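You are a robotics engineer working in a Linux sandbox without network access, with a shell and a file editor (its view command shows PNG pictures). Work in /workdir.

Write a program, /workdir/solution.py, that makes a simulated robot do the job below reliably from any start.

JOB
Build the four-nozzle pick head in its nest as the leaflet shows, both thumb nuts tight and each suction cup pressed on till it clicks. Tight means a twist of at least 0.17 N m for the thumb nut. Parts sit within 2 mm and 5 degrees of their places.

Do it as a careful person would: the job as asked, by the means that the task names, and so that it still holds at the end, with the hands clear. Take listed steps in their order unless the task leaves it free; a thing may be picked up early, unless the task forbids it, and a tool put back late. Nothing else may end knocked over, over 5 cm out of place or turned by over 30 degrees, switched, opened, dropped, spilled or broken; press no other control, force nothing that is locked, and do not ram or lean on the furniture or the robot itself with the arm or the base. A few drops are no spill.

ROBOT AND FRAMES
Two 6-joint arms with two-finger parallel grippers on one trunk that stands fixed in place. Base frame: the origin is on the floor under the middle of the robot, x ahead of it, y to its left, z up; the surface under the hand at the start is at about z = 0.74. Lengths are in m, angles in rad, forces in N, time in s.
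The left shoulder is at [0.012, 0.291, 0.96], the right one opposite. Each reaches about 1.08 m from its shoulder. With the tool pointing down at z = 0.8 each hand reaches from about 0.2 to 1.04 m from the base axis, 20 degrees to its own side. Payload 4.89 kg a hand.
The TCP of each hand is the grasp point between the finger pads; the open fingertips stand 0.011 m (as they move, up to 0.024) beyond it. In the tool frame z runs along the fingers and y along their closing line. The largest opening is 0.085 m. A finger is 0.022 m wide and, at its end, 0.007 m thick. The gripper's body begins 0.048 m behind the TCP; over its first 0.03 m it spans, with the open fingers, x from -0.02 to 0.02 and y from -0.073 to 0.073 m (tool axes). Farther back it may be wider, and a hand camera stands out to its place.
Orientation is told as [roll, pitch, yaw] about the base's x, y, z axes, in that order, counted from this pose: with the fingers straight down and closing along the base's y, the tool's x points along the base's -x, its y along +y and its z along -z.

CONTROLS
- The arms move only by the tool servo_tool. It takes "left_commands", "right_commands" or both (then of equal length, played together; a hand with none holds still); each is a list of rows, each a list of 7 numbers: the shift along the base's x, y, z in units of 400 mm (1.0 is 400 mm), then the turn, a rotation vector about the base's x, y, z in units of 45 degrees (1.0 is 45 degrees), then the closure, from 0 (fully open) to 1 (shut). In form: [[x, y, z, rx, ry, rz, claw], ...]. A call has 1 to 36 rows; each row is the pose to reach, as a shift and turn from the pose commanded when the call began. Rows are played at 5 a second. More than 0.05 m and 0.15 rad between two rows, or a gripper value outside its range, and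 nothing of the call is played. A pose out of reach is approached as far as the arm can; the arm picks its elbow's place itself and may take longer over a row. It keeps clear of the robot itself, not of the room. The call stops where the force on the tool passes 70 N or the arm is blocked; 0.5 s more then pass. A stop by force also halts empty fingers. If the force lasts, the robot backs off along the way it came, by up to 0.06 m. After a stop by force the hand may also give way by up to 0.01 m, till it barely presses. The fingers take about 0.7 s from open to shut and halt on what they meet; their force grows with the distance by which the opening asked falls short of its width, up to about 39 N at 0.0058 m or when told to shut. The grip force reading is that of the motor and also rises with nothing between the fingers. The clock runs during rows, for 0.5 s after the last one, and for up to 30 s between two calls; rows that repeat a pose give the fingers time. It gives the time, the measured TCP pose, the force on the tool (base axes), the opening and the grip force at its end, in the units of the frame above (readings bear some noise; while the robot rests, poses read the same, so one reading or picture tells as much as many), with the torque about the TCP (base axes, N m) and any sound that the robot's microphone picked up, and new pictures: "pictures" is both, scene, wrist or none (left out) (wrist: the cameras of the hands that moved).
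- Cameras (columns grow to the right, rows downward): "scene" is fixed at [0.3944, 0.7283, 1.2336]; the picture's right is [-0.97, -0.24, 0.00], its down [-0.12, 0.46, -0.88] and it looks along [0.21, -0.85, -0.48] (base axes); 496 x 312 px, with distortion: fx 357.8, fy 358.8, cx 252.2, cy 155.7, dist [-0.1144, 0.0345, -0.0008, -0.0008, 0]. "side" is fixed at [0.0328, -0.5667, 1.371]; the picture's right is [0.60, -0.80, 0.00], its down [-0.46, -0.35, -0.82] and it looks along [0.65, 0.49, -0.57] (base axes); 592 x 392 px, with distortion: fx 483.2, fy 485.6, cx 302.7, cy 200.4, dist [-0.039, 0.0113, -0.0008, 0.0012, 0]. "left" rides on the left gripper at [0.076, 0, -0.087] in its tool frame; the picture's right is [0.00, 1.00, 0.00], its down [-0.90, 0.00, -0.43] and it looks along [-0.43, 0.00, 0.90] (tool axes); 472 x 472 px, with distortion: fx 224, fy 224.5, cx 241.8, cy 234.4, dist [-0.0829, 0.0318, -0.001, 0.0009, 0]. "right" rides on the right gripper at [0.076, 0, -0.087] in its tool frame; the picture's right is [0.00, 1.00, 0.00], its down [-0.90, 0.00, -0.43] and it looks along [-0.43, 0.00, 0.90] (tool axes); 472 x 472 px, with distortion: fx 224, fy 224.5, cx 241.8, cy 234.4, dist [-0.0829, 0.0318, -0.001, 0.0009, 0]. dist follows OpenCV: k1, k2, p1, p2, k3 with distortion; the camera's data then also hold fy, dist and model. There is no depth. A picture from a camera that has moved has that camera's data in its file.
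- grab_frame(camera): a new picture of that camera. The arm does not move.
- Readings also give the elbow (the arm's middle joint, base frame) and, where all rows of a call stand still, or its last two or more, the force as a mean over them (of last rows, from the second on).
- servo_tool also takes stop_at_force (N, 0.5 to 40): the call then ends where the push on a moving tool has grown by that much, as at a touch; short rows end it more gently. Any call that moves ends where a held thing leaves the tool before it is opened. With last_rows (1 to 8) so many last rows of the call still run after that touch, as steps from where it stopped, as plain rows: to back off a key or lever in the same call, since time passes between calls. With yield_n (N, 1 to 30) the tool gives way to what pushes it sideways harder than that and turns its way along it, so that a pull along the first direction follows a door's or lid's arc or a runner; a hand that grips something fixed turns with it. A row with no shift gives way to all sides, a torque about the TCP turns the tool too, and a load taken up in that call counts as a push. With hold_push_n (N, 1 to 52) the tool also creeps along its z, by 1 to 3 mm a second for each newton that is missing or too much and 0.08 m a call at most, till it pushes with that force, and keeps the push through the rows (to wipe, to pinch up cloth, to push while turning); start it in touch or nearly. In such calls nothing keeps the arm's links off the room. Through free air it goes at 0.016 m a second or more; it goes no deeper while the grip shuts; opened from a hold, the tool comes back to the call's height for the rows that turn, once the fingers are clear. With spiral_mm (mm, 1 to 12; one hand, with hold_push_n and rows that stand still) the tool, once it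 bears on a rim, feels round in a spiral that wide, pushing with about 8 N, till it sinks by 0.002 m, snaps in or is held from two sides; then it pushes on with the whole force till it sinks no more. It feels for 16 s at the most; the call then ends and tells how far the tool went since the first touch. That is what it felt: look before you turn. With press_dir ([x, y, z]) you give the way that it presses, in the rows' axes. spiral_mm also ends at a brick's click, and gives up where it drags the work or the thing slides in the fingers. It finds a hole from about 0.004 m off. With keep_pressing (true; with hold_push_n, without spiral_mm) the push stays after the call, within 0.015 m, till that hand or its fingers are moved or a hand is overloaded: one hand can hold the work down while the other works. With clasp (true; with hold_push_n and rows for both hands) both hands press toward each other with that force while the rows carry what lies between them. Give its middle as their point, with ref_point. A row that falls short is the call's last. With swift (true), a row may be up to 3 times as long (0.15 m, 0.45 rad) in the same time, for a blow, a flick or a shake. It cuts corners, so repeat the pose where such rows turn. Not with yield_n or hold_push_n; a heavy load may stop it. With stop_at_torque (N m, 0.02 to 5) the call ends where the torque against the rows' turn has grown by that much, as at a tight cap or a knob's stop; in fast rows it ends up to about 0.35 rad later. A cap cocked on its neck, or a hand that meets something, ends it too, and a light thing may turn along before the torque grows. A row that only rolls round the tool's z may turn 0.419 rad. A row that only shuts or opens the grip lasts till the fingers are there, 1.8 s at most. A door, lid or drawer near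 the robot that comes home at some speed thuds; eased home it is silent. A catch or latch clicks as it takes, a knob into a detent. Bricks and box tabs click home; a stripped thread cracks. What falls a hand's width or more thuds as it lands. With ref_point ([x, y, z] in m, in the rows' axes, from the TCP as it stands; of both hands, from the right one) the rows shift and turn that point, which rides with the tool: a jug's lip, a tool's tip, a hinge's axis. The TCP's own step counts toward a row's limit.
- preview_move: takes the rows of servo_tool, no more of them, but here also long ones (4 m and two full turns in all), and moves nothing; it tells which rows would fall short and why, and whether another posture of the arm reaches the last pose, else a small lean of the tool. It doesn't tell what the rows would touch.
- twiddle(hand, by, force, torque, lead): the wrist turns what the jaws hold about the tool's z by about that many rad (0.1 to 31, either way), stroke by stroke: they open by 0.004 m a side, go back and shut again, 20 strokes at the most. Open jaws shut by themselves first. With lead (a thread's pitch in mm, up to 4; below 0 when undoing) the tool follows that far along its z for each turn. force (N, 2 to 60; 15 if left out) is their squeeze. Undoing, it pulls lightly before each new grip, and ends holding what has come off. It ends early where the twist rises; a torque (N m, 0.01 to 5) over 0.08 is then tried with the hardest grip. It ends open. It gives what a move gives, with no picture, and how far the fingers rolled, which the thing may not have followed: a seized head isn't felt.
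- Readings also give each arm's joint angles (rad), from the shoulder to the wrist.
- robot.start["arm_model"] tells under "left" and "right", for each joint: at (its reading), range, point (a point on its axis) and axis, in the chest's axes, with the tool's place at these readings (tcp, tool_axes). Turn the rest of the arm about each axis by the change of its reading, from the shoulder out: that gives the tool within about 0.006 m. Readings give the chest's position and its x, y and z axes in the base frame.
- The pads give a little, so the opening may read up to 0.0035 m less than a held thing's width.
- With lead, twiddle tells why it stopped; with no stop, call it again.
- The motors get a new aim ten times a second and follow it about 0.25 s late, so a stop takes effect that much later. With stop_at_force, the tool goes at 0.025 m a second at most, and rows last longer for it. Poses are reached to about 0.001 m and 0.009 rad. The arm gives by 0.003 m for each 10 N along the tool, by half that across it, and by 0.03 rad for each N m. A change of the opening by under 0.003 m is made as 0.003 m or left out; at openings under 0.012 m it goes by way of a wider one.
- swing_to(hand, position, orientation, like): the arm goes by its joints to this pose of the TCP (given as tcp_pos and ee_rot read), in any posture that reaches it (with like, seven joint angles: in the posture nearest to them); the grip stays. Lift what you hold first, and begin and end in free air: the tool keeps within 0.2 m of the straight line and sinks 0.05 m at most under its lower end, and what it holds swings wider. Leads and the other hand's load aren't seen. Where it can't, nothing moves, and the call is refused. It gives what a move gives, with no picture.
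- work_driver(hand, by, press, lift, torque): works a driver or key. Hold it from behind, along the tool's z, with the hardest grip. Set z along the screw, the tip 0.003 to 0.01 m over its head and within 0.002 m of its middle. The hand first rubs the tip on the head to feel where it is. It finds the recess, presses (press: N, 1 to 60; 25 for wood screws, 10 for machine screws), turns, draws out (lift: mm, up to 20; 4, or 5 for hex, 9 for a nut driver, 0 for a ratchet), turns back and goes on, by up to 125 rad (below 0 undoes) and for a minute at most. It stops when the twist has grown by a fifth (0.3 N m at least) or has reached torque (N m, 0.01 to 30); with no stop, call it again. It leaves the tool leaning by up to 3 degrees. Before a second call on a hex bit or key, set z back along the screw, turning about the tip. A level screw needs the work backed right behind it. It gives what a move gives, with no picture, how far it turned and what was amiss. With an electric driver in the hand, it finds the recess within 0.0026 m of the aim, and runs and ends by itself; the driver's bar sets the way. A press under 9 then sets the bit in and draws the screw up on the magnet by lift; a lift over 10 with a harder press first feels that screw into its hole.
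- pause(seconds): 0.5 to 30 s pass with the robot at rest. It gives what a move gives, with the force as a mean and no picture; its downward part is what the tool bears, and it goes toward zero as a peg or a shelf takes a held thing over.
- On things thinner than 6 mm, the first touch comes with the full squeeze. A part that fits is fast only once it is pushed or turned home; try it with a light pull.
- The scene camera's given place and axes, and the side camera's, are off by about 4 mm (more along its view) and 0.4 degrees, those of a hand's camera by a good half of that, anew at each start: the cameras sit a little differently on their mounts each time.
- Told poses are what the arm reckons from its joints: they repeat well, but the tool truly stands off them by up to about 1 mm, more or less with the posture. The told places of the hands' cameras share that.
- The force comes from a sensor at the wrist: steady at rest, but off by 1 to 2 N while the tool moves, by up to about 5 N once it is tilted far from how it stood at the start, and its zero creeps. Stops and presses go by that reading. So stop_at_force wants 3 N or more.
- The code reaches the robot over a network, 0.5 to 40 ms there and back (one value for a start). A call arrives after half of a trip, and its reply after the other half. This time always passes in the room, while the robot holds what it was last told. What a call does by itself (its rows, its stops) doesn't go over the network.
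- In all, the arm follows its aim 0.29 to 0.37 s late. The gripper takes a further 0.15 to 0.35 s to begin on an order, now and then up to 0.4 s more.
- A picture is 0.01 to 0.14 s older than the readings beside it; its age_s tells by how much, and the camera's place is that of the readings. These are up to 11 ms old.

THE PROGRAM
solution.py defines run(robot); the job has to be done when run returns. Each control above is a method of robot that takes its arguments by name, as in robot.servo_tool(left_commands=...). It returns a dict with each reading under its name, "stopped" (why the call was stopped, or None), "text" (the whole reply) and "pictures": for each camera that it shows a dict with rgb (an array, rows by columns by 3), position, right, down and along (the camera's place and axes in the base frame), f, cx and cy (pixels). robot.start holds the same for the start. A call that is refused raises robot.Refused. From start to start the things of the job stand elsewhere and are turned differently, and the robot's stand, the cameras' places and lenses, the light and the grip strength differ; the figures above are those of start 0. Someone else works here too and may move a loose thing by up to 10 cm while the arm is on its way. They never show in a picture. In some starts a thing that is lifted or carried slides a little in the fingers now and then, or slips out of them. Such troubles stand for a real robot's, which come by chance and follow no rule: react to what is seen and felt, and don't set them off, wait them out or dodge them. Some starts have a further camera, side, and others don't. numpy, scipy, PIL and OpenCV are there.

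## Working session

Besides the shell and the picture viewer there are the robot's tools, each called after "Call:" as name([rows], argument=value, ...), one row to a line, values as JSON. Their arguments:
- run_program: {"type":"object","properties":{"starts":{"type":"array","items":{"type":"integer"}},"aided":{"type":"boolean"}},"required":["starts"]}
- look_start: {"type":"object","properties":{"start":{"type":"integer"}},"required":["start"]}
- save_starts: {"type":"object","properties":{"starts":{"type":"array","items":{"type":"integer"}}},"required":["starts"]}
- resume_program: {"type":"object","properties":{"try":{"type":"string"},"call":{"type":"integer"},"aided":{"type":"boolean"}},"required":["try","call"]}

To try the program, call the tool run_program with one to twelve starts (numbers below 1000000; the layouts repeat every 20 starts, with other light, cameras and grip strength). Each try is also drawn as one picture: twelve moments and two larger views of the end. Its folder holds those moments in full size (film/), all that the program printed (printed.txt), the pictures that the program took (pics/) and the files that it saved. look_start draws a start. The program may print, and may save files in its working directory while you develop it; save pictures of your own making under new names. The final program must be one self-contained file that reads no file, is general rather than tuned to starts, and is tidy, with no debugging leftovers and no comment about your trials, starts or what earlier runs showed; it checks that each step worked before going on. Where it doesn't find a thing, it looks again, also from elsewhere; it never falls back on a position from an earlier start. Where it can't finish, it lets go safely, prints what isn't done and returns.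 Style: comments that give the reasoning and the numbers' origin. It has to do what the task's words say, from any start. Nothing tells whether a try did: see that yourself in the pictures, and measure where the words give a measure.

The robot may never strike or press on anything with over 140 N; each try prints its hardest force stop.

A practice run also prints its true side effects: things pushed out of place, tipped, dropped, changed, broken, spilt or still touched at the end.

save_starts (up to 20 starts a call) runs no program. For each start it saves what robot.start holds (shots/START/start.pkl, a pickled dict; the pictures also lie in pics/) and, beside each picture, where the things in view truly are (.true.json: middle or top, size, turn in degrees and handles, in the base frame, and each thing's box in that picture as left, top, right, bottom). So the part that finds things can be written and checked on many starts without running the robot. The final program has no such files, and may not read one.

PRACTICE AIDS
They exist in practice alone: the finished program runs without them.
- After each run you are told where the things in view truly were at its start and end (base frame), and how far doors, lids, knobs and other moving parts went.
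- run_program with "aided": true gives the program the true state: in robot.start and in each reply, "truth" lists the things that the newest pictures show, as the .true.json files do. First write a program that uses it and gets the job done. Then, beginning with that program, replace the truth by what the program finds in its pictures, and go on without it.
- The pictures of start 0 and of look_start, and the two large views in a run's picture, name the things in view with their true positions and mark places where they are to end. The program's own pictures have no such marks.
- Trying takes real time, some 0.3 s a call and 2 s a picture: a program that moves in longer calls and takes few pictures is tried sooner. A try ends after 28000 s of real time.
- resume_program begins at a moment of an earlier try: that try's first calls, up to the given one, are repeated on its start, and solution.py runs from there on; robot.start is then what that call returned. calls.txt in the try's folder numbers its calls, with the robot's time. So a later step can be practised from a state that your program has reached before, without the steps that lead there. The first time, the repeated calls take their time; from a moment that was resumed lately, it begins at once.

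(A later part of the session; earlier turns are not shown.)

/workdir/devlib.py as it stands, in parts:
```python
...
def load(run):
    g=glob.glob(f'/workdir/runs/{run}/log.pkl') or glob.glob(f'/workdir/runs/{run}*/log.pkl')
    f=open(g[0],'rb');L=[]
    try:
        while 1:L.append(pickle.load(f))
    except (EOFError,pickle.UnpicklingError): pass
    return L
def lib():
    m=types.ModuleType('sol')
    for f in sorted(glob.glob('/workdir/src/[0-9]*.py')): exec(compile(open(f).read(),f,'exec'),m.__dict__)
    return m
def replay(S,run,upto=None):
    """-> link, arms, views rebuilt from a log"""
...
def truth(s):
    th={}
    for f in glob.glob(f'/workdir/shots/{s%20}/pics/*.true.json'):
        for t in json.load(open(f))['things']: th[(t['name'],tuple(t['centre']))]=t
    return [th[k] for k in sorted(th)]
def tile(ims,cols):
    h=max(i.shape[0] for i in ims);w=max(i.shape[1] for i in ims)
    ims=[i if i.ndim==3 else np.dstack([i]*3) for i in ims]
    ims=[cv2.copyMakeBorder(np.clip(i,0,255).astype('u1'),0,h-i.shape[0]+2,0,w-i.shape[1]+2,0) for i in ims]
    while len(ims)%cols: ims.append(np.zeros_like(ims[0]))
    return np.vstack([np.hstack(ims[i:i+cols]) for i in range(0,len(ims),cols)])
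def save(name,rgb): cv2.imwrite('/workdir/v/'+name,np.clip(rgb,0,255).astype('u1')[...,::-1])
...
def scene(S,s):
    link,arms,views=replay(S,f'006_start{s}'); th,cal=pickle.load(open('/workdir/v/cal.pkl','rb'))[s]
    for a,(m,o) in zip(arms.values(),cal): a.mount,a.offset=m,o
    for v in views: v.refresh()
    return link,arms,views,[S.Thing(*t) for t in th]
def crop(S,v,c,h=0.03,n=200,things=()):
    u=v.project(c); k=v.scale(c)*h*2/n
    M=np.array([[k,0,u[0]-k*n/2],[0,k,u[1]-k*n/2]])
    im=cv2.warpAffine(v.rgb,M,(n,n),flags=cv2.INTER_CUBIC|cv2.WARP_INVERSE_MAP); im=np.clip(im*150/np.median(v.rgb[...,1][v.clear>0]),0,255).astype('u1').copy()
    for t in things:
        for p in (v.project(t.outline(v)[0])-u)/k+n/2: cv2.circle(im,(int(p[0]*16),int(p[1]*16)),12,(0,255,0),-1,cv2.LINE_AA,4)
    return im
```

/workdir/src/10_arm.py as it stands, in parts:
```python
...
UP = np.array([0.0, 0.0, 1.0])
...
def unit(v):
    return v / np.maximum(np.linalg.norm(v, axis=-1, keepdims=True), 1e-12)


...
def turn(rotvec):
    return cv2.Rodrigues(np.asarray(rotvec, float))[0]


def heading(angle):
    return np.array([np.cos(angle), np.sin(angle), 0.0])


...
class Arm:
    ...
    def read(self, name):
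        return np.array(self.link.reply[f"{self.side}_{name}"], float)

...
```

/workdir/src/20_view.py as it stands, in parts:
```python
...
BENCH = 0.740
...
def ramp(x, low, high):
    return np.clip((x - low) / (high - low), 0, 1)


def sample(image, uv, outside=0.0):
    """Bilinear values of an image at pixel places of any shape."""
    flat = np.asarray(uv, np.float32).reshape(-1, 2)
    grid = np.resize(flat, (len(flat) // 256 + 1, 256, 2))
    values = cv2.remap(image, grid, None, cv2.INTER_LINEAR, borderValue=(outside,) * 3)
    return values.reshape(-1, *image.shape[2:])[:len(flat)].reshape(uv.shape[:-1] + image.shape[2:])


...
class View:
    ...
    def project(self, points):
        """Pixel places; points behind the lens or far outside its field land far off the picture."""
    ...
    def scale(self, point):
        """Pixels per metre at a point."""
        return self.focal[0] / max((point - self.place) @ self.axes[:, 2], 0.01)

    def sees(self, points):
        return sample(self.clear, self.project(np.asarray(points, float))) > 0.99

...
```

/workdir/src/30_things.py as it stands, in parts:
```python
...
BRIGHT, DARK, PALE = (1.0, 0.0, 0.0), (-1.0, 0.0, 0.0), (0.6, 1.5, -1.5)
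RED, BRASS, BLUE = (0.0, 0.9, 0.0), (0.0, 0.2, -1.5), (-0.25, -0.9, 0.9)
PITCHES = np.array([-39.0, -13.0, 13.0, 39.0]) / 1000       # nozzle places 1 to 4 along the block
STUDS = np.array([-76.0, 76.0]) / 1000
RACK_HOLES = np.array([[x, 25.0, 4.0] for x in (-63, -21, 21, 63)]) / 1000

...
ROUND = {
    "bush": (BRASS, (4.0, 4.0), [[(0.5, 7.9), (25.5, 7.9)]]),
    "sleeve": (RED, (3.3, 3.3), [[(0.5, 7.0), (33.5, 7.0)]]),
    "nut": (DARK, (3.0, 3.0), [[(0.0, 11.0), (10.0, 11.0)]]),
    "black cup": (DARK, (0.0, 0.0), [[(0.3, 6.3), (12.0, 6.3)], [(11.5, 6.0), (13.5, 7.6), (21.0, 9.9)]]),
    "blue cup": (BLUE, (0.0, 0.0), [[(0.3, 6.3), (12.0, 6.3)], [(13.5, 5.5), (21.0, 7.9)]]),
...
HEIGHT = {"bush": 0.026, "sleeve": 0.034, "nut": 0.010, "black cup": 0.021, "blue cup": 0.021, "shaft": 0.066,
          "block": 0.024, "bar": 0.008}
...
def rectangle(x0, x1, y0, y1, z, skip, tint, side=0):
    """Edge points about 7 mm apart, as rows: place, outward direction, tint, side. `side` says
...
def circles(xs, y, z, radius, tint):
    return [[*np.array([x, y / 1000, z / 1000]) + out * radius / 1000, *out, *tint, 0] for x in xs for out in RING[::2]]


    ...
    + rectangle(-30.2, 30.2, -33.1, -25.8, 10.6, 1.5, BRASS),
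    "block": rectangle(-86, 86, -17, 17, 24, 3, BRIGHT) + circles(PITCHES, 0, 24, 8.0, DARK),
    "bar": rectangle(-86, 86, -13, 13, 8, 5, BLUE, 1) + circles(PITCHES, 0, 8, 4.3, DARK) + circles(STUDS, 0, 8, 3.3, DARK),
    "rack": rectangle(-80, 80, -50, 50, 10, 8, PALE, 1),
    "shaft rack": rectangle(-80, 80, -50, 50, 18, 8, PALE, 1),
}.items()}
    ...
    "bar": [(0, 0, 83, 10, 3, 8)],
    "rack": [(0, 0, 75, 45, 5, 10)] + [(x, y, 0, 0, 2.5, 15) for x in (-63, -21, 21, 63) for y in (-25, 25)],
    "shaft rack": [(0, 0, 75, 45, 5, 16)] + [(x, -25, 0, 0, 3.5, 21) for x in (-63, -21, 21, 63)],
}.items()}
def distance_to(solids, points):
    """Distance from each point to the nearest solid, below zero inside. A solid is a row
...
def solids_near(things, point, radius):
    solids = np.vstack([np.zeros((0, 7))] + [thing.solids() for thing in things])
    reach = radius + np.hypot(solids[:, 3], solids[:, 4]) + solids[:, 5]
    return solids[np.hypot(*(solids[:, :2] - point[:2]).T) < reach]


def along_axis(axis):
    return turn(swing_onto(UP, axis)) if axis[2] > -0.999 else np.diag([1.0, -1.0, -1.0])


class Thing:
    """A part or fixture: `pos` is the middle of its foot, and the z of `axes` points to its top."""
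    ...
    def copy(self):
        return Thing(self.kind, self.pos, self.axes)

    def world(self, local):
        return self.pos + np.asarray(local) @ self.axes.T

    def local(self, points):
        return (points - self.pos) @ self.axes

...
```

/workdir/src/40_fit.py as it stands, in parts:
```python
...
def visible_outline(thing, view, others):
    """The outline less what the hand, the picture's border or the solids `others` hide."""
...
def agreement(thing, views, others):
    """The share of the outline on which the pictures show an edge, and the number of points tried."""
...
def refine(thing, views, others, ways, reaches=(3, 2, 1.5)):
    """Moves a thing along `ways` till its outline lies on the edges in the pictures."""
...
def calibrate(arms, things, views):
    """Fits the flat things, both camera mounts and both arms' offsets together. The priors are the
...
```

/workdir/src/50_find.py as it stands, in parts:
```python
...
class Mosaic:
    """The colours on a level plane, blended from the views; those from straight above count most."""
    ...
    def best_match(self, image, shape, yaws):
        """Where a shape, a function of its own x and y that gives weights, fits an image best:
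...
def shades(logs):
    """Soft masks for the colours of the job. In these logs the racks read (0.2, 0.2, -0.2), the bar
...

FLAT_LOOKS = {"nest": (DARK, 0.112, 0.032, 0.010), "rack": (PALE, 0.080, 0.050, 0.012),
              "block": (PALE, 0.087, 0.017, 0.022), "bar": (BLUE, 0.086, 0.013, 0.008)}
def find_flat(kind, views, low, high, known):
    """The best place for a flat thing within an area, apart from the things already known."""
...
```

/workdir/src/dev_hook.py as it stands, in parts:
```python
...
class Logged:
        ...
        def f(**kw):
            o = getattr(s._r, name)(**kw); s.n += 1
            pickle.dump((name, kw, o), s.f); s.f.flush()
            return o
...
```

View /workdir/v/a.png

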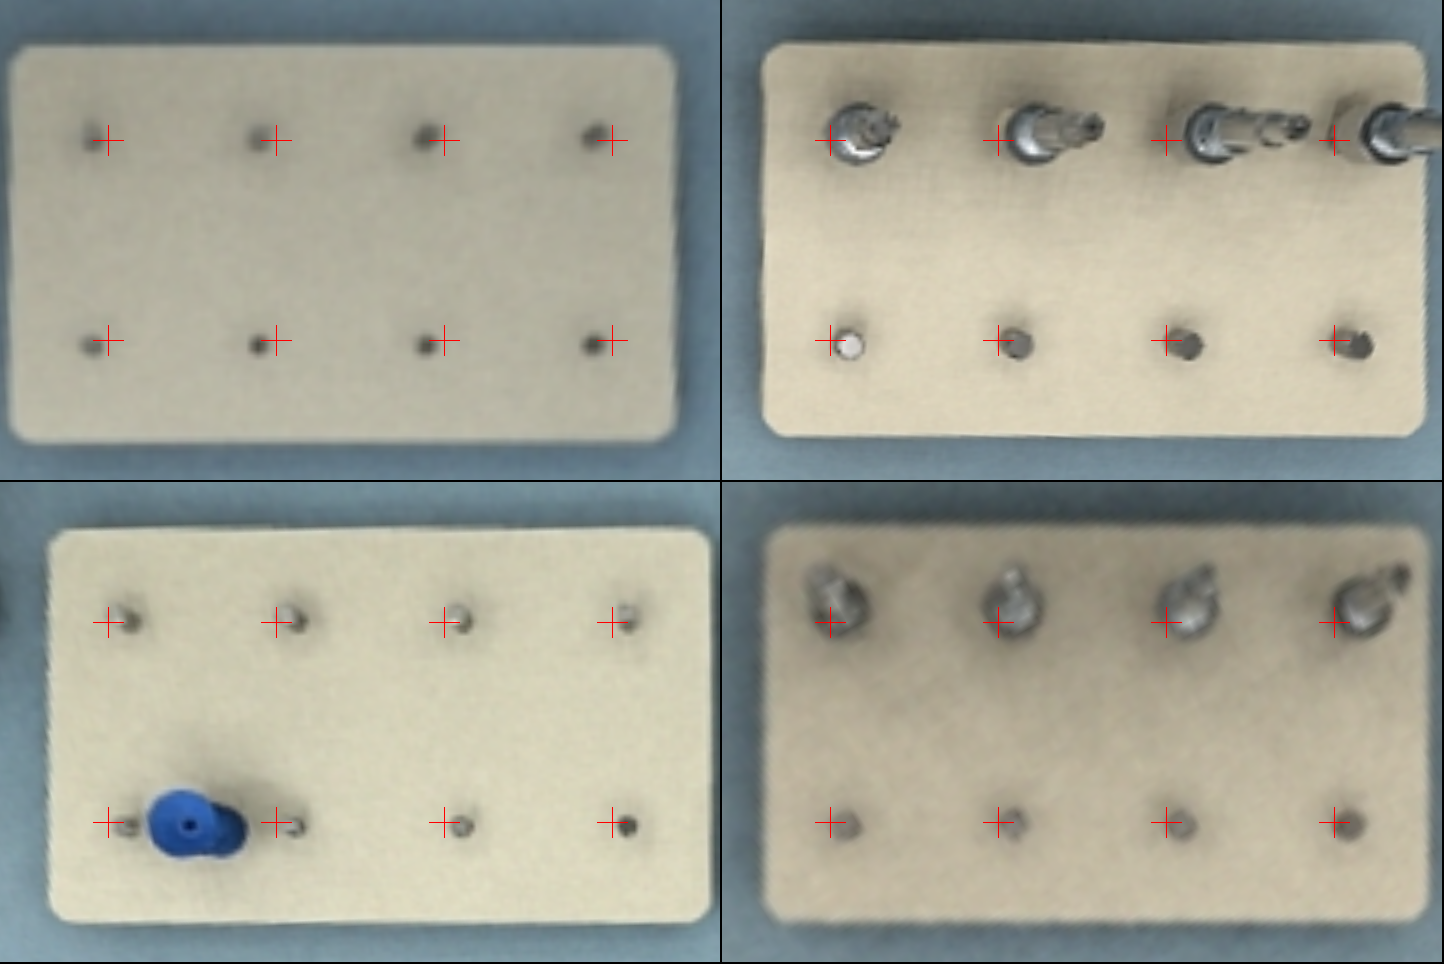

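```bash
cd /workdir && python3 - <<'EOF'
p='/workdir/src/30_things.py'; s=open(p).read()
s=s.replace('rectangle(-80, 80, -50, 50','rectangle(-84, 84, -50, 50').replace('[x, 25.0, 4.0]','[x, 25.9, 4.0]')
s=s.replace('(0, 0, 75, 45, 5, 10)','(0, 0, 79, 45, 5, 10)').replace('(0, 0, 75, 45, 5, 16)','(0, 0, 79, 45, 5, 18)').replace('for y in (-25, 25)]','for y in (-26, 26)]').replace('(x, -25, 0, 0, 3.5, 21)','(x, -26, 0, 0, 3.8, 23)')
s=s.replace('circles(PITCHES, 0, 24, 8.0, DARK)','circles(PITCHES, 0, 24, 7.9, DARK)')
open(p,'w').write(s)
p='/workdir/src/50_find.py'; s=open(p).read()
s=s.replace('(PALE, 0.080, 0.050, 0.012)','(PALE, 0.084, 0.050, 0.014)')
s+='''

def ground(solids, points):
    """The height of what a part would rest on at these places; pegs and studs don't count."""
    height = np.full(points.shape[:-1], BENCH)
    for solid in solids[solids[:, 3] > 0]:
        height = np.where(distance_to(solid[None], points * [1, 1, 0]) < 0, np.maximum(height, solid[6]), height)
    return height


def resting(kind, middle, level, lean=None):
    """A round part at rest on a level: on its foot, on its top (lean "over"), or on its side with
    its top toward the heading `lean`."""
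    rings = np.vstack(ROUND[kind][2]) / 1000
    half = HEIGHT[kind] / 2
    if lean is None or lean == "over":
        axis, rise = UP * (1 if lean is None else -1), half
    elif kind == "shaft":
        axis, rise = heading(lean), rings[:, 1].max()
    else:
        axis, rise = unit(heading(lean) + UP * (rings[-1, 1] - rings[0, 1]) / (2 * half)), rings[[0, -1], 1].mean()
    return Thing(kind, np.append(middle[:2], level + rise) - axis * half, along_axis(axis))


def ways_of(thing):
    return SLIDE if thing.round and not thing.lying else FLAT


def best_views(views, point, count=6):
    """The nearest views of a point, passing over those from a direction already taken."""
    chosen = []
    for view in sorted((v for v in views if v.sees(point)), key=lambda v: np.linalg.norm(v.place - point)):
        if all(unit(view.place - point) @ unit(v.place - point) < 0.985 for v in chosen):
            chosen.append(view)
    return chosen[:count]


def scan(thing, views, solids, radius):
    """Slides a part over the ground round its place, to where its outline has the most contrast."""
    steps = np.arange(-radius, radius + 1e-4, 0.0015)
    shifts = np.stack([*np.meshgrid(steps, steps), np.zeros((len(steps),) * 2)], -1).reshape(-1, 3)
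    shifts[:, 2] = ground(solids, thing.middle + shifts) - ground(solids, thing.middle)
    total, count = np.zeros(len(shifts)), 1
    for view in views:
        points, normals, tints = visible_outline(thing, view, solids)
        uv = view.project(points) + (view.project(thing.middle + shifts) - view.project(thing.middle))[:, None]
        probe = normals * max(1.2, 0.001 * view.scale(thing.middle))
        contrast = np.sum((sample(view.logs, uv - probe) - sample(view.logs, uv + probe)) * tints, -1)
        total, count = total + np.tanh(contrast / 0.5).sum(1), count + len(points)
    thing.pos += shifts[total.argmax()]
    thing.score = total.max() / count
    return thing


def rate(thing, views, solids):
    """How well the pictures bear a thing out: its edges and, for a round part, its colour."""
    share, count = agreement(thing, views, solids)
    if thing.round and thing.kind != "shaft" and count:
        tint, colours = ROUND[thing.kind][0], []
        for view in views:
            points, normals, tints = visible_outline(thing, view, solids)
            inner = (view.project(points) - normals * 0.002 * view.scale(thing.middle))[(tints == tint).all(1)]
            colours.append(shades(sample(view.logs, inner))[tint])
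        share *= ramp(np.concatenate(colours + [[0]]).mean(), 0.15, 0.5)
    return share


def identify(kinds, place, views, fixtures, radius=0.009):
    """Which of these kinds rests near a place, and how. Upright is tried first, as most parts are."""
    views, solids = best_views(views, place), solids_near(fixtures, place, 0.1)
    level = ground(solids, place)
    found = []
    for upright in (True, False):
        guesses = []
        for kind in kinds:
            two_ended = "cup" in kind or kind == "shaft"
            leans = [None] if upright else list(np.arange(24 if two_ended else 12) * np.pi / 12) + ["over"] * two_ended
            guesses += [scan(resting(kind, place, level, lean), views, solids, radius) for lean in leans]
        for thing in sorted(guesses, key=lambda t: -t.score)[:4]:
            if thing.score > 0.05:
                thing.score = rate(refine(thing, views, solids, ways_of(thing)), views, solids)
                found.append(thing)
        if any(thing.score > 0.7 for thing in found):
            break
    return found


def find_parts(wanted, views, low, high, known, allowed):
    """Up to wanted[kind] loose parts of each kind in an area. Colour blobs give the candidates,
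    and their outlines in the pictures decide."""
    mosaic = Mosaic(views, BENCH + 0.016, low, high, sharp=6)
    fixtures = [t for t in known if not t.round]
    free = allowed(mosaic.points) & mosaic.seen
    for thing in known:
        if thing.round or thing.kind == "block":
            free &= distance_to(thing.solids(), mosaic.points * [1, 1, 0]) > 0.001
    found = []
    for tint in (RED, BRASS, BLUE, DARK):
        kinds = [kind for kind in wanted if wanted[kind] and ROUND[kind][0] == tint]
        image = shades(mosaic.logs)[tint]
        for thing in fixtures:
            # On a fixture of its own colour a part only shows as a darker spot.
            on = distance_to(thing.solids(), mosaic.points * [1, 1, 0])
            if (thing.kind, tint) in (("nest", DARK), ("bar", BLUE)) and (on < -0.003).any():
                light = mosaic.logs[..., 0]
                image = np.where(on < 0.002, image * ramp(np.median(light[on < -0.003]) - light, 0.05, 0.4), image)
        blobs = ndimage.gaussian_filter(image * free, 2.2)
        peaks = np.argwhere((blobs == ndimage.maximum_filter(blobs, 9)) & (blobs > 0.1))
        peaks = sorted(map(tuple, peaks), key=lambda peak: -blobs[peak])
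        for peak in peaks[:2 * sum(wanted[kind] for kind in kinds) + 5 * bool(kinds)]:
            if all(sum(t.kind == kind and t.score > 0.7 for t in found) >= wanted[kind] for kind in kinds):
                break
            found += sorted(identify(kinds, mosaic.points[peak], views, fixtures), key=lambda t: -t.score)[:1]
    parts = []
    for thing in sorted(found, key=lambda t: -t.score):
        apart = all(np.linalg.norm(thing.middle - t.middle) > 0.011 for t in parts + known if t.round)
        if thing.score > 0.2 and apart and sum(t.kind == thing.kind for t in parts) < wanted[thing.kind]:
            parts.append(thing)
    find_parts.all = found
    return parts


def find_leaflet(views, nest):
    """The middle of the leaflet's lower edge and its yaw: 0.424 m of white with the bench before it."""
    def shape(x, y):
        board, before = (np.abs(x) < 0.212) & (y > 0) & (y < 0.02), (np.abs(x) < 0.222) & (y > -0.01) & (y < 0.02)
        return board / board.sum() - (before & ~board) / (before & ~board).sum()
    mosaic = Mosaic(views, BENCH + 0.003, nest.pos[:2] + [0.06, -0.4], nest.pos[:2] + [0.36, 0.4])
    _, place, yaw = mosaic.best_match(shades(mosaic.logs)[PALE], shape, np.radians(np.arange(-110, -69, 2)))
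    return Thing("leaflet", place, turn(UP * yaw))
'''
open(p,'w').write(s)
EOF
cat > t1.py <<'EOF'
from devlib import *
import time,sys
S=lib(); out={}
for s in map(int,sys.argv[1:]):
    link,arms,views=replay(S,f'006_start{s}'); t0=time.time()
    nest=S.find_flat('nest',views[:2],(0.4,-0.4),(0.9,0.4),[]); c=nest.pos
    leaf=S.find_leaflet(views[:10],nest)
    lo,hi=(c[0]-0.36,-0.52),(c[0]+0.195,0.5); known=[]
    for k in('nest','rack','rack','block','bar'): known.append(S.find_flat(k,views[:18],lo,hi,known))
    known[0].pos=known[0].world([0,0.002,0])
    r=max(known[1:3],key=lambda t:t.pos[1]); r.kind='shaft rack'
    A=list(arms.values()); S.calibrate(A,known,views)
    print(s,(leaf.pos-known[0].pos).round(3),np.degrees(leaf.yaw).round(),[(k.kind[:2],round(float(k.score),2),round(S.agreement(k,views,[])[0],2).item()) for k in known])
    pickle.dump(([(k.kind,k.pos,k.axes) for k in known+[leaf]],[(a.mount,a.offset) for a in A]),open(f'v/cal{s}.pkl','wb'))
EOF
sed -i "s#pickle.load(open('/workdir/v/cal.pkl','rb'))\[s\]#pickle.load(open(f'/workdir/v/cal{s}.pkl','rb'))#" devlib.py
export OMP_NUM_THREADS=1 OPENBLAS_NUM_THREADS=1
python3 t1.py 0 1 2 3 4 5 & python3 t1.py 6 8 11 14 15 16; wait
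cat > t3.py <<'EOF'
from devlib import *
import time,sys
S=lib()
for s in map(int,sys.argv[1:]):
    link,arms,views,known=scene(S,s); leaf=known.pop(); c=known[0].pos; t0=time.time()
    lo,hi=(c[0]-0.36,-0.53),(c[0]+0.22,0.5)
    allowed=lambda P:(leaf.local(P)[...,1]<-0.004)|(abs(leaf.local(P)[...,0])>0.27)
    parts=S.find_parts({'bush':4,'sleeve':2,'nut':2,'black cup':2,'blue cup':2},views,lo,hi,known,allowed)
    T=[t for t in truth(s) if t['size'][0]<0.03 and 'shaft' not in t['name']]; o=[]
    for p in sorted(parts,key=lambda p:p.kind):
        t=min(T,key=lambda t:np.linalg.norm(p.middle-t['centre'])); d=np.linalg.norm(p.middle-t['centre'])*1000
        tk={'g':'bush','sp':'sleeve'}.get(t['name'][0]) or ('sleeve' if 'sleeve' in t['name'] else 'black cup' if t['size'][0]>0.018 else 'blue cup')
        bad=(p.kind!='nut' and (tk!=p.kind or d>2 or (t['tilt']>45)!=p.lying)) or (p.kind=='nut' and d<15)
        o.append('%s%s%s %.2f/%s'%('!!' if bad else '',p.kind[:3],'' if p.upright else 'L' if p.lying else 'O',p.score,'%.1f'%d if p.kind!='nut' else ''))
    print(s,'%.0fs'%(time.time()-t0),len(parts),' '.join(o),'| rej',['%s %.2f'%(t.kind[:3],t.score) for t in S.find_parts.all if t not in parts and t.score>0.15])
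    pickle.dump([(k.kind,k.pos,k.axes) for k in parts],open(f'v/parts{s}.pkl','wb'))
EOF
python3 t3.py 0 1 2 3 4 5 & python3 t3.py 6 8 11 14 15 16; wait
```

```text
6 [ 0.193 -0.     0.   ] -90.0 [('ne', 0.7, 0.86), ('sh', 0.85, 0.9), ('ra', 0.84, 0.98), ('bl', 0.87, 0.93), ('ba', 0.82, 0.93)]
8 [0.193 0.006 0.   ] -90.0 [('ne', 0.76, 0.89), ('ra', 0.95, 0.97), ('sh', 0.85, 0.93), ('bl', 0.87, 0.93), ('ba', 0.82, 0.85)]
11 [0.163 0.064 0.   ] -86.0 [('ne', 0.66, 0.86), ('ra', 0.88, 0.94), ('sh', 0.81, 0.89), ('bl', 0.83, 0.91), ('ba', 0.86, 0.95)]
14 [0.193 0.02  0.   ] -90.0 [('ne', 0.68, 0.86), ('ra', 0.93, 0.95), ('sh', 0.81, 0.84), ('bl', 0.89, 0.91), ('ba', 0.89, 0.92)]
15 [0.186 0.002 0.   ] -90.0 [('ne', 0.6, 0.81), ('sh', 0.85, 0.93), ('ra', 0.85, 0.94), ('bl', 0.85, 0.92), ('ba', 0.84, 0.93)]
16 [ 0.189 -0.     0.   ] -90.0 [('ne', 0.57, 0.8), ('sh', 0.9, 0.87), ('ra', 0.8, 0.92), ('bl', 0.86, 0.9), ('ba', 0.81, 0.87)]
0 [ 0.189 -0.002  0.   ] -90.0 [('ne', 0.67, 0.85), ('ra', 0.92, 0.96), ('sh', 0.79, 0.86), ('bl', 0.84, 0.89), ('ba', 0.76, 0.86)]
1 [0.185 0.008 0.   ] -90.0 [('ne', 0.7, 0.77), ('sh', 0.86, 0.88), ('ra', 0.84, 0.94), ('bl', 0.8, 0.87), ('ba', 0.86, 0.85)]
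2 [ 0.195 -0.006  0.   ] -90.0 [('ne', 0.7, 0.83), ('ra', 0.93, 0.97), ('sh', 0.88, 0.91), ('bl', 0.86, 0.92), ('ba', 0.87, 0.92)]
3 [ 0.193 -0.008  0.   ] -90.0 [('ne', 0.67, 0.79), ('ra', 0.89, 0.96), ('sh', 0.8, 0.89), ('bl', 0.85, 0.87), ('ba', 0.87, 0.83)]
4 [ 0.193 -0.002  0.   ] -90.0 [('ne', 0.67, 0.83), ('sh', 0.94, 0.89), ('ra', 0.92, 0.96), ('bl', 0.84, 0.9), ('ba', 0.84, 0.92)]
5 [ 0.189 -0.006  0.   ] -88.0 [('ne', 0.7, 0.86), ('ra', 0.89, 0.97), ('sh', 0.81, 0.94), ('bl', 0.86, 0.92), ('ba', 0.91, 0.96)]
6 6s 10 !!blaL 0.36/475.5 !!blaL 0.31/478.4 blu 0.97/0.7 blu 0.96/0.6 busL 0.88/0.4 bus 0.82/0.3 bus 0.78/0.3 bus 0.72/0.3 sle 0.92/0.1 sle 0.88/0.2 | rej ['bus 0.40', 'bus 0.44', 'bus 0.37', 'blu 0.28', 'blu 0.28', 'bla 0.29', 'bla 0.30', 'bla 0.30', 'bla 0.36', 'bla 0.30', 'bla 0.30', 'bla 0.35', 'bla 0.29', 'bla 0.30', 'bla 0.29', 'bla 0.35']
8 12s 11 bla 0.97/0.6 bla 0.87/0.7 !!bluL 0.36/192.3 !!blu 0.35/138.1 bus 0.84/0.5 bus 0.81/0.4 busL 0.80/0.4 !!busL 0.61/225.3 nutL 0.42/ sle 0.93/0.5 sle 0.90/0.5 | rej ['bus 0.45', 'bus 0.47', 'bus 0.42', 'bus 0.42', 'bus 0.43', 'bus 0.16', 'bus 0.17', 'bus 0.54', 'blu 0.32', 'blu 0.34', 'blu 0.34', 'blu 0.32', 'blu 0.33', 'blu 0.33', 'blu 0.33', 'bla 0.40', 'bla 0.29', 'bla 0.39', 'bla 0.34', 'bla 0.30', 'bla 0.23', 'bla 0.28', 'bla 0.30']
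11 11s 12 bla 0.93/0.8 bla 0.93/0.5 blu 0.94/0.6 !!bluL 0.35/244.4 bus 0.89/0.6 bus 0.82/0.4 bus 0.82/0.4 bus 0.78/0.3 nut 0.44/ !!nut 0.40/ sle 0.88/0.4 sle 0.85/0.3 | rej ['bus 0.36', 'bus 0.48', 'bus 0.39', 'bus 0.42', 'bus 0.42', 'bus 0.43', 'bus 0.49', 'blu 0.29', 'blu 0.30', 'blu 0.29', 'blu 0.32', 'blu 0.29', 'blu 0.31', 'blu 0.25', 'bla 0.38', 'bla 0.31', 'bla 0.36', 'bla 0.34', 'bla 0.30', 'bla 0.39', 'bla 0.20', 'bla 0.26']
14 10s 12 bla 0.91/0.6 bla 0.78/0.5 blu 0.97/0.6 blu 0.92/0.5 bus 0.85/0.3 bus 0.80/0.3 busL 0.67/0.3 !!busL 0.61/313.1 nut 0.41/ nut 0.40/ sle 0.90/0.1 sle 0.88/0.8 | rej ['bus 0.43', 'bus 0.46', 'bus 0.43', 'bus 0.46', 'bus 0.16', 'bus 0.25', 'blu 0.32', 'blu 0.28', 'blu 0.33', 'blu 0.31', 'blu 0.32', 'bla 0.30', 'bla 0.38', 'bla 0.42', 'bla 0.35', 'bla 0.31', 'bla 0.31', 'bla 0.26', 'nut 0.27']
15 11s 12 bla 0.95/1.0 bla 0.95/1.0 blu 0.94/1.1 bluL 0.73/0.7 busL 0.87/0.3 bus 0.84/0.9 bus 0.71/0.8 !!busL 0.58/129.9 nut 0.52/ nutL 0.47/ sle 0.89/0.6 sle 0.85/0.7 | rej ['bus 0.48', 'bus 0.49', 'bus 0.43', 'bus 0.43', 'bus 0.43', 'bus 0.52', 'bus 0.20', 'bus 0.17', 'blu 0.37', 'blu 0.37', 'blu 0.36', 'blu 0.30', 'blu 0.31', 'blu 0.34', 'bla 0.30', 'bla 0.40', 'nut 0.46', 'bla 0.33', 'bla 0.50', 'bla 0.35', 'bla 0.30']
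16 4s 11 !!blaL 0.36/377.8 !!blaL 0.31/386.7 blu 0.93/0.5 blu 0.90/0.8 bus 0.77/0.5 bus 0.75/0.6 bus 0.75/0.5 bus 0.62/0.6 nutL 0.23/ sle 0.79/0.5 sle 0.76/0.5 | rej ['bus 0.52', 'bus 0.20', 'blu 0.33', 'bla 0.33', 'bla 0.31', 'bla 0.33', 'bla 0.30', 'bla 0.34', 'bla 0.34', 'bla 0.33', 'bla 0.30', 'bla 0.34']
0 8s 10 !!blaL 0.25/387.9 blu 0.96/0.9 blu 0.91/0.5 busL 0.62/0.6 busL 0.60/1.0 !!busL 0.42/255.7 !!busL 0.42/293.0 nutL 0.29/ sle 0.86/0.7 sle 0.77/0.3 | rej ['bus 0.37', 'bus 0.15', 'bus 0.24', 'bus 0.26', 'blu 0.27', 'blu 0.32', 'blu 0.28', 'blu 0.42', 'bla 0.25', 'bla 0.26', 'bla 0.25', 'bla 0.26', 'bla 0.25', 'bla 0.26', 'nut 0.18', 'bla 0.25', 'bla 0.26', 'bla 0.25', 'nut 0.18']
1 14s 10 bla 0.80/0.9 bla 0.65/0.7 blu 0.88/0.6 bluL 0.64/0.8 busL 0.85/0.5 bus 0.79/0.1 busL 0.79/0.5 bus 0.58/0.2 sle 0.80/0.5 sle 0.79/0.4 | rej ['bus 0.41', 'bus 0.37', 'bus 0.37', 'bus 0.46', 'bus 0.40', 'bus 0.40', 'bus 0.17', 'bus 0.18', 'blu 0.33', 'blu 0.31', 'blu 0.31', 'blu 0.29', 'blu 0.32', 'blu 0.31', 'blu 0.35', 'bla 0.46', 'bla 0.43', 'bla 0.36', 'bla 0.40', 'bla 0.41', 'bla 0.39', 'bla 0.38', 'bla 0.41', 'bla 0.24', 'bla 0.34', 'bla 0.23']
2 10s 12 bla 0.96/0.6 blaL 0.86/0.7 blu 0.94/0.6 blu 0.92/0.6 bus 0.85/0.3 bus 0.83/0.2 bus 0.78/0.3 bus 0.62/0.1 nut 0.43/ nut 0.42/ sle 0.89/0.2 sle 0.88/0.4 | rej ['bus 0.43', 'bus 0.44', 'bus 0.45', 'bus 0.59', 'bus 0.47', 'bus 0.44', 'bus 0.16', 'blu 0.37', 'blu 0.38', 'blu 0.36', 'blu 0.30', 'blu 0.39', 'blu 0.31', 'blu 0.36', 'nut 0.40', 'bla 0.31', 'bla 0.33', 'bla 0.36', 'bla 0.43', 'bla 0.20', 'nut 0.17']
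3 10s 12 bla 0.82/0.9 bla 0.71/0.5 blu 0.93/0.9 blu 0.92/0.5 bus 0.79/0.4 busL 0.66/0.9 !!busL 0.50/191.2 !!busL 0.41/155.5 nut 0.53/ nut 0.38/ sleL 0.78/1.0 sle 0.76/0.4 | rej ['bus 0.40', 'bus 0.23', 'bus 0.24', 'bus 0.25', 'blu 0.42', 'blu 0.35', 'blu 0.35', 'blu 0.33', 'nut 0.36', 'nut 0.34', 'bla 0.34', 'bla 0.40', 'nut 0.30', 'bla 0.32', 'bla 0.28', 'bla 0.19']
4 12s 12 bla 0.92/0.8 bla 0.90/0.7 blu 0.87/0.6 bluL 0.55/0.7 bus 0.81/0.1 bus 0.77/0.1 busL 0.73/0.3 bus 0.66/0.2 nut 0.43/ nut 0.43/ sle 0.76/0.7 sle 0.66/0.2 | rej ['bus 0.40', 'bus 0.37', 'bus 0.54', 'bus 0.42', 'bus 0.16', 'bus 0.17', 'blu 0.42', 'blu 0.41', 'blu 0.37', 'blu 0.37', 'blu 0.38', 'blu 0.32', 'blu 0.26', 'bla 0.43', 'bla 0.30', 'bla 0.35', 'bla 0.40', 'bla 0.36', 'bla 0.27', 'bla 0.21', 'bla 0.23', 'bla 0.28']
5 6s 9 !!blaL 0.39/467.0 blu 0.96/0.8 blu 0.94/0.7 bus 0.84/0.8 bus 0.82/0.4 bus 0.81/0.3 bus 0.68/0.4 sle 0.94/0.7 sleL 0.82/0.5 | rej ['bus 0.48', 'bus 0.47', 'bus 0.42', 'bus 0.16', 'bus 0.19', 'blu 0.30', 'blu 0.32', 'blu 0.35', 'bla 0.38', 'bla 0.39', 'bla 0.37', 'bla 0.38', 'bla 0.39', 'bla 0.38', 'bla 0.38', 'bla 0.39', 'bla 0.37', 'bla 0.38', 'bla 0.39', 'bla 0.35']
```

```bash
cd /workdir && cat > t2.py <<'EOF'
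from devlib import *
import collections
S=lib(); ims=[]; D=[]
for s in (2,4,14,11):
    link,arms,views,known=scene(S,s); known.pop()
    parts=[S.Thing(*t) for t in pickle.load(open(f'v/parts{s}.pkl','rb'))]
    for p in parts:
        if p.kind=='nut' and (s!=11 or p.pos[0]<0.8): D.append((p,S.best_views(views,p.middle,8)))
for h in (8,9,10,11,12,13,14):
    row=[]
    for r in (11,12,12.5,13,13.5,14):
        S.ROUND['nut']=(S.DARK,(3,3),[[(0,r),(h,r)]]);S.HEIGHT['nut']=h/1000
        row.append(np.mean([S.agreement(S.refine(p.copy(),v,[],S.SLIDE),v,[])[0] for p,v in D]))
    print(h,np.round(row,2))
S.ROUND['nut']=(S.DARK,(3,3),[[(0,13),(10,13)]]);S.HEIGHT['nut']=.01
for p,vs in D[:3]:
    S.refine(p,vs,[],S.SLIDE); ims+=([crop(S,v,p.middle,0.022,220,[p]) for v in vs]+[np.zeros((2,2,3))]*7)[:7]
for s,f in((2,lambda p:p.kind=='bush'),(0,lambda p:p.kind=='bush' and abs(p.pos[0]-.6)<.03)):
    link,arms,views,known=scene(S,s)
    for p in [p for p in [S.Thing(*t) for t in pickle.load(open(f'v/parts{s}.pkl','rb'))] if f(p)][-2:]:
        ims+=([crop(S,v,p.middle,0.022,220,[p]) for v in S.best_views(views,p.middle,8)]+[np.zeros((2,2,3))]*7)[:7]
save('a.png',tile(ims,7))
EOF
python3 t2.py
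```

```text
8 [0.36 0.37 0.38 0.37 0.36 0.36]
9 [0.37 0.39 0.4  0.39 0.38 0.37]
10 [0.38 0.42 0.42 0.41 0.39 0.37]
11 [0.4  0.45 0.46 0.44 0.41 0.38]
12 [0.43 0.5  0.5  0.47 0.42 0.38]
13 [0.46 0.56 0.55 0.49 0.42 0.38]
14 [0.49 0.59 0.56 0.48 0.41 0.37]
```

View /workdir/v/a.png

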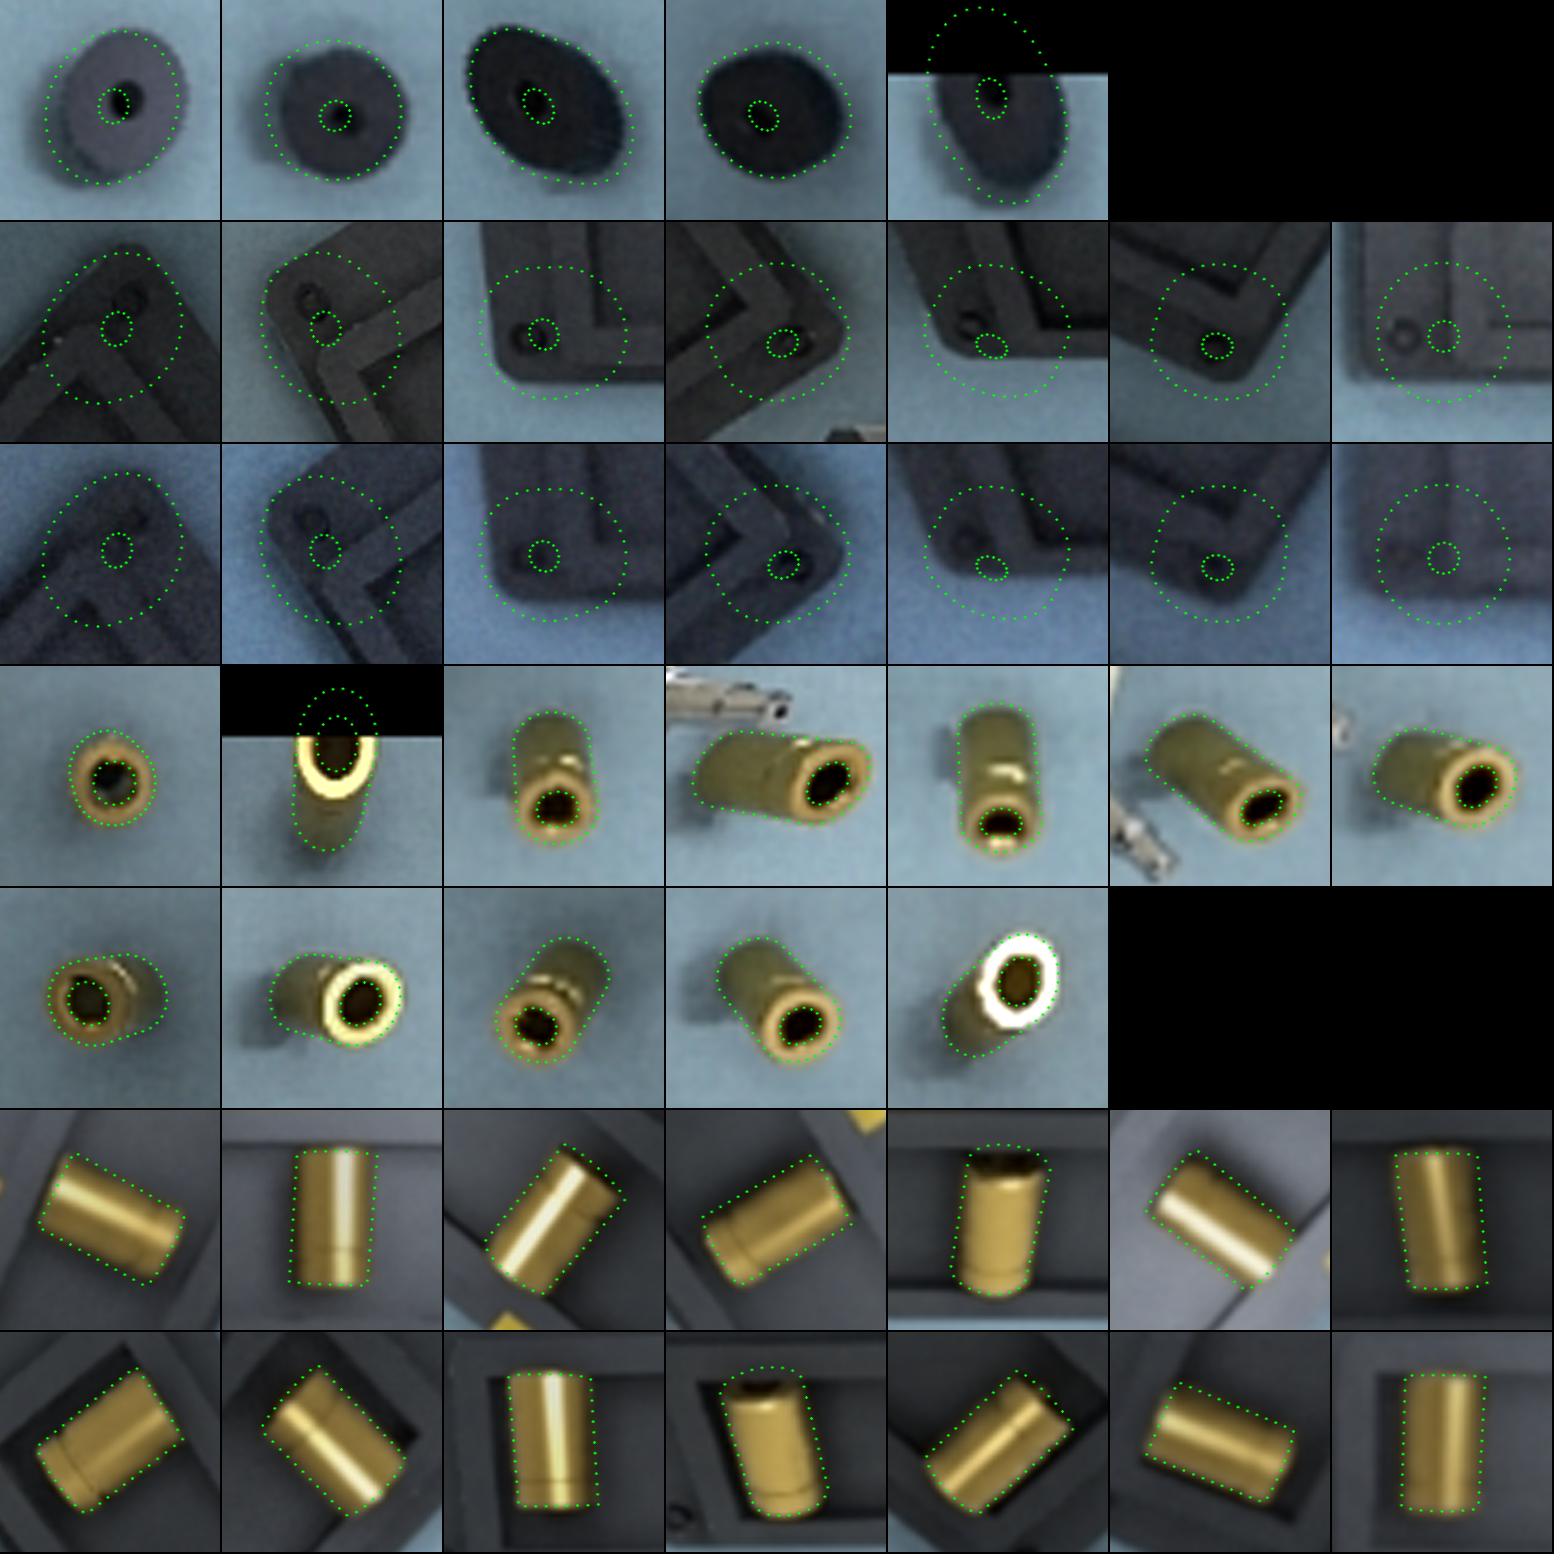

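```bash
cd /workdir && cat > t2.py <<'EOF'
from devlib import *
import collections
S=lib(); ims=[]; D=[]
for s in (2,4,14,11,3):
    link,arms,views,known=scene(S,s); known.pop()
    parts=[S.Thing(*t) for t in pickle.load(open(f'v/parts{s}.pkl','rb'))]
    for p in parts:
        if p.kind=='nut' and (s!=11 or p.pos[0]<0.8) and abs(p.pos[2]-.74)<.002 and S.distance_to(known[0].solids(),p.pos)>0.01: D.append((p,S.best_views(views,p.middle,8)))
print(len(D))
def sc(h0,h1,r,b=3):
    S.ROUND['nut']=(S.DARK,(b,b),[[(h0,r),(h1,r)]]);S.HEIGHT['nut']=h1/1000
    return np.mean([S.agreement(S.refine(p.copy(),v,[],S.SLIDE),v,[])[0] for p,v in D])
R=sorted([(sc(h0,h1,r),h0,h1,r) for h0 in (2,4,5,6) for h1 in (13,14,15,16) for r in (11.6,12,12.4)],reverse=True);print(np.round(R[:6],2)); sc(*R[0][1:])
for p,vs in D[:3]:
    S.refine(p,vs,[],S.SLIDE); ims+=([crop(S,v,p.middle,0.022,220,[p]) for v in vs]+[np.zeros((2,2,3))]*6)[:6]
X=pickle.load(open('runs/003_start0/shots.pkl','rb'))
ims+=[255*(cv2.resize(X[11]['pic']['rgb'][::-1,::-1][300:390,72:162],(220,220),interpolation=2)/255.)**.5,255*(cv2.resize(X[12]['pic']['rgb'][::-1,::-1][185:220,242:277],(220,220),interpolation=2)/255.)**.5]
save('a.png',tile(ims,6))
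EOF
python3 t2.py
```

```text
6
[[ 0.89  4.   14.   12.  ]
 [ 0.88  5.   14.   12.4 ]
 [ 0.87  4.   14.   12.4 ]
 [ 0.87  4.   15.   12.  ]
 [ 0.86  5.   14.   12.  ]
 [ 0.86  6.   14.   12.4 ]]
```

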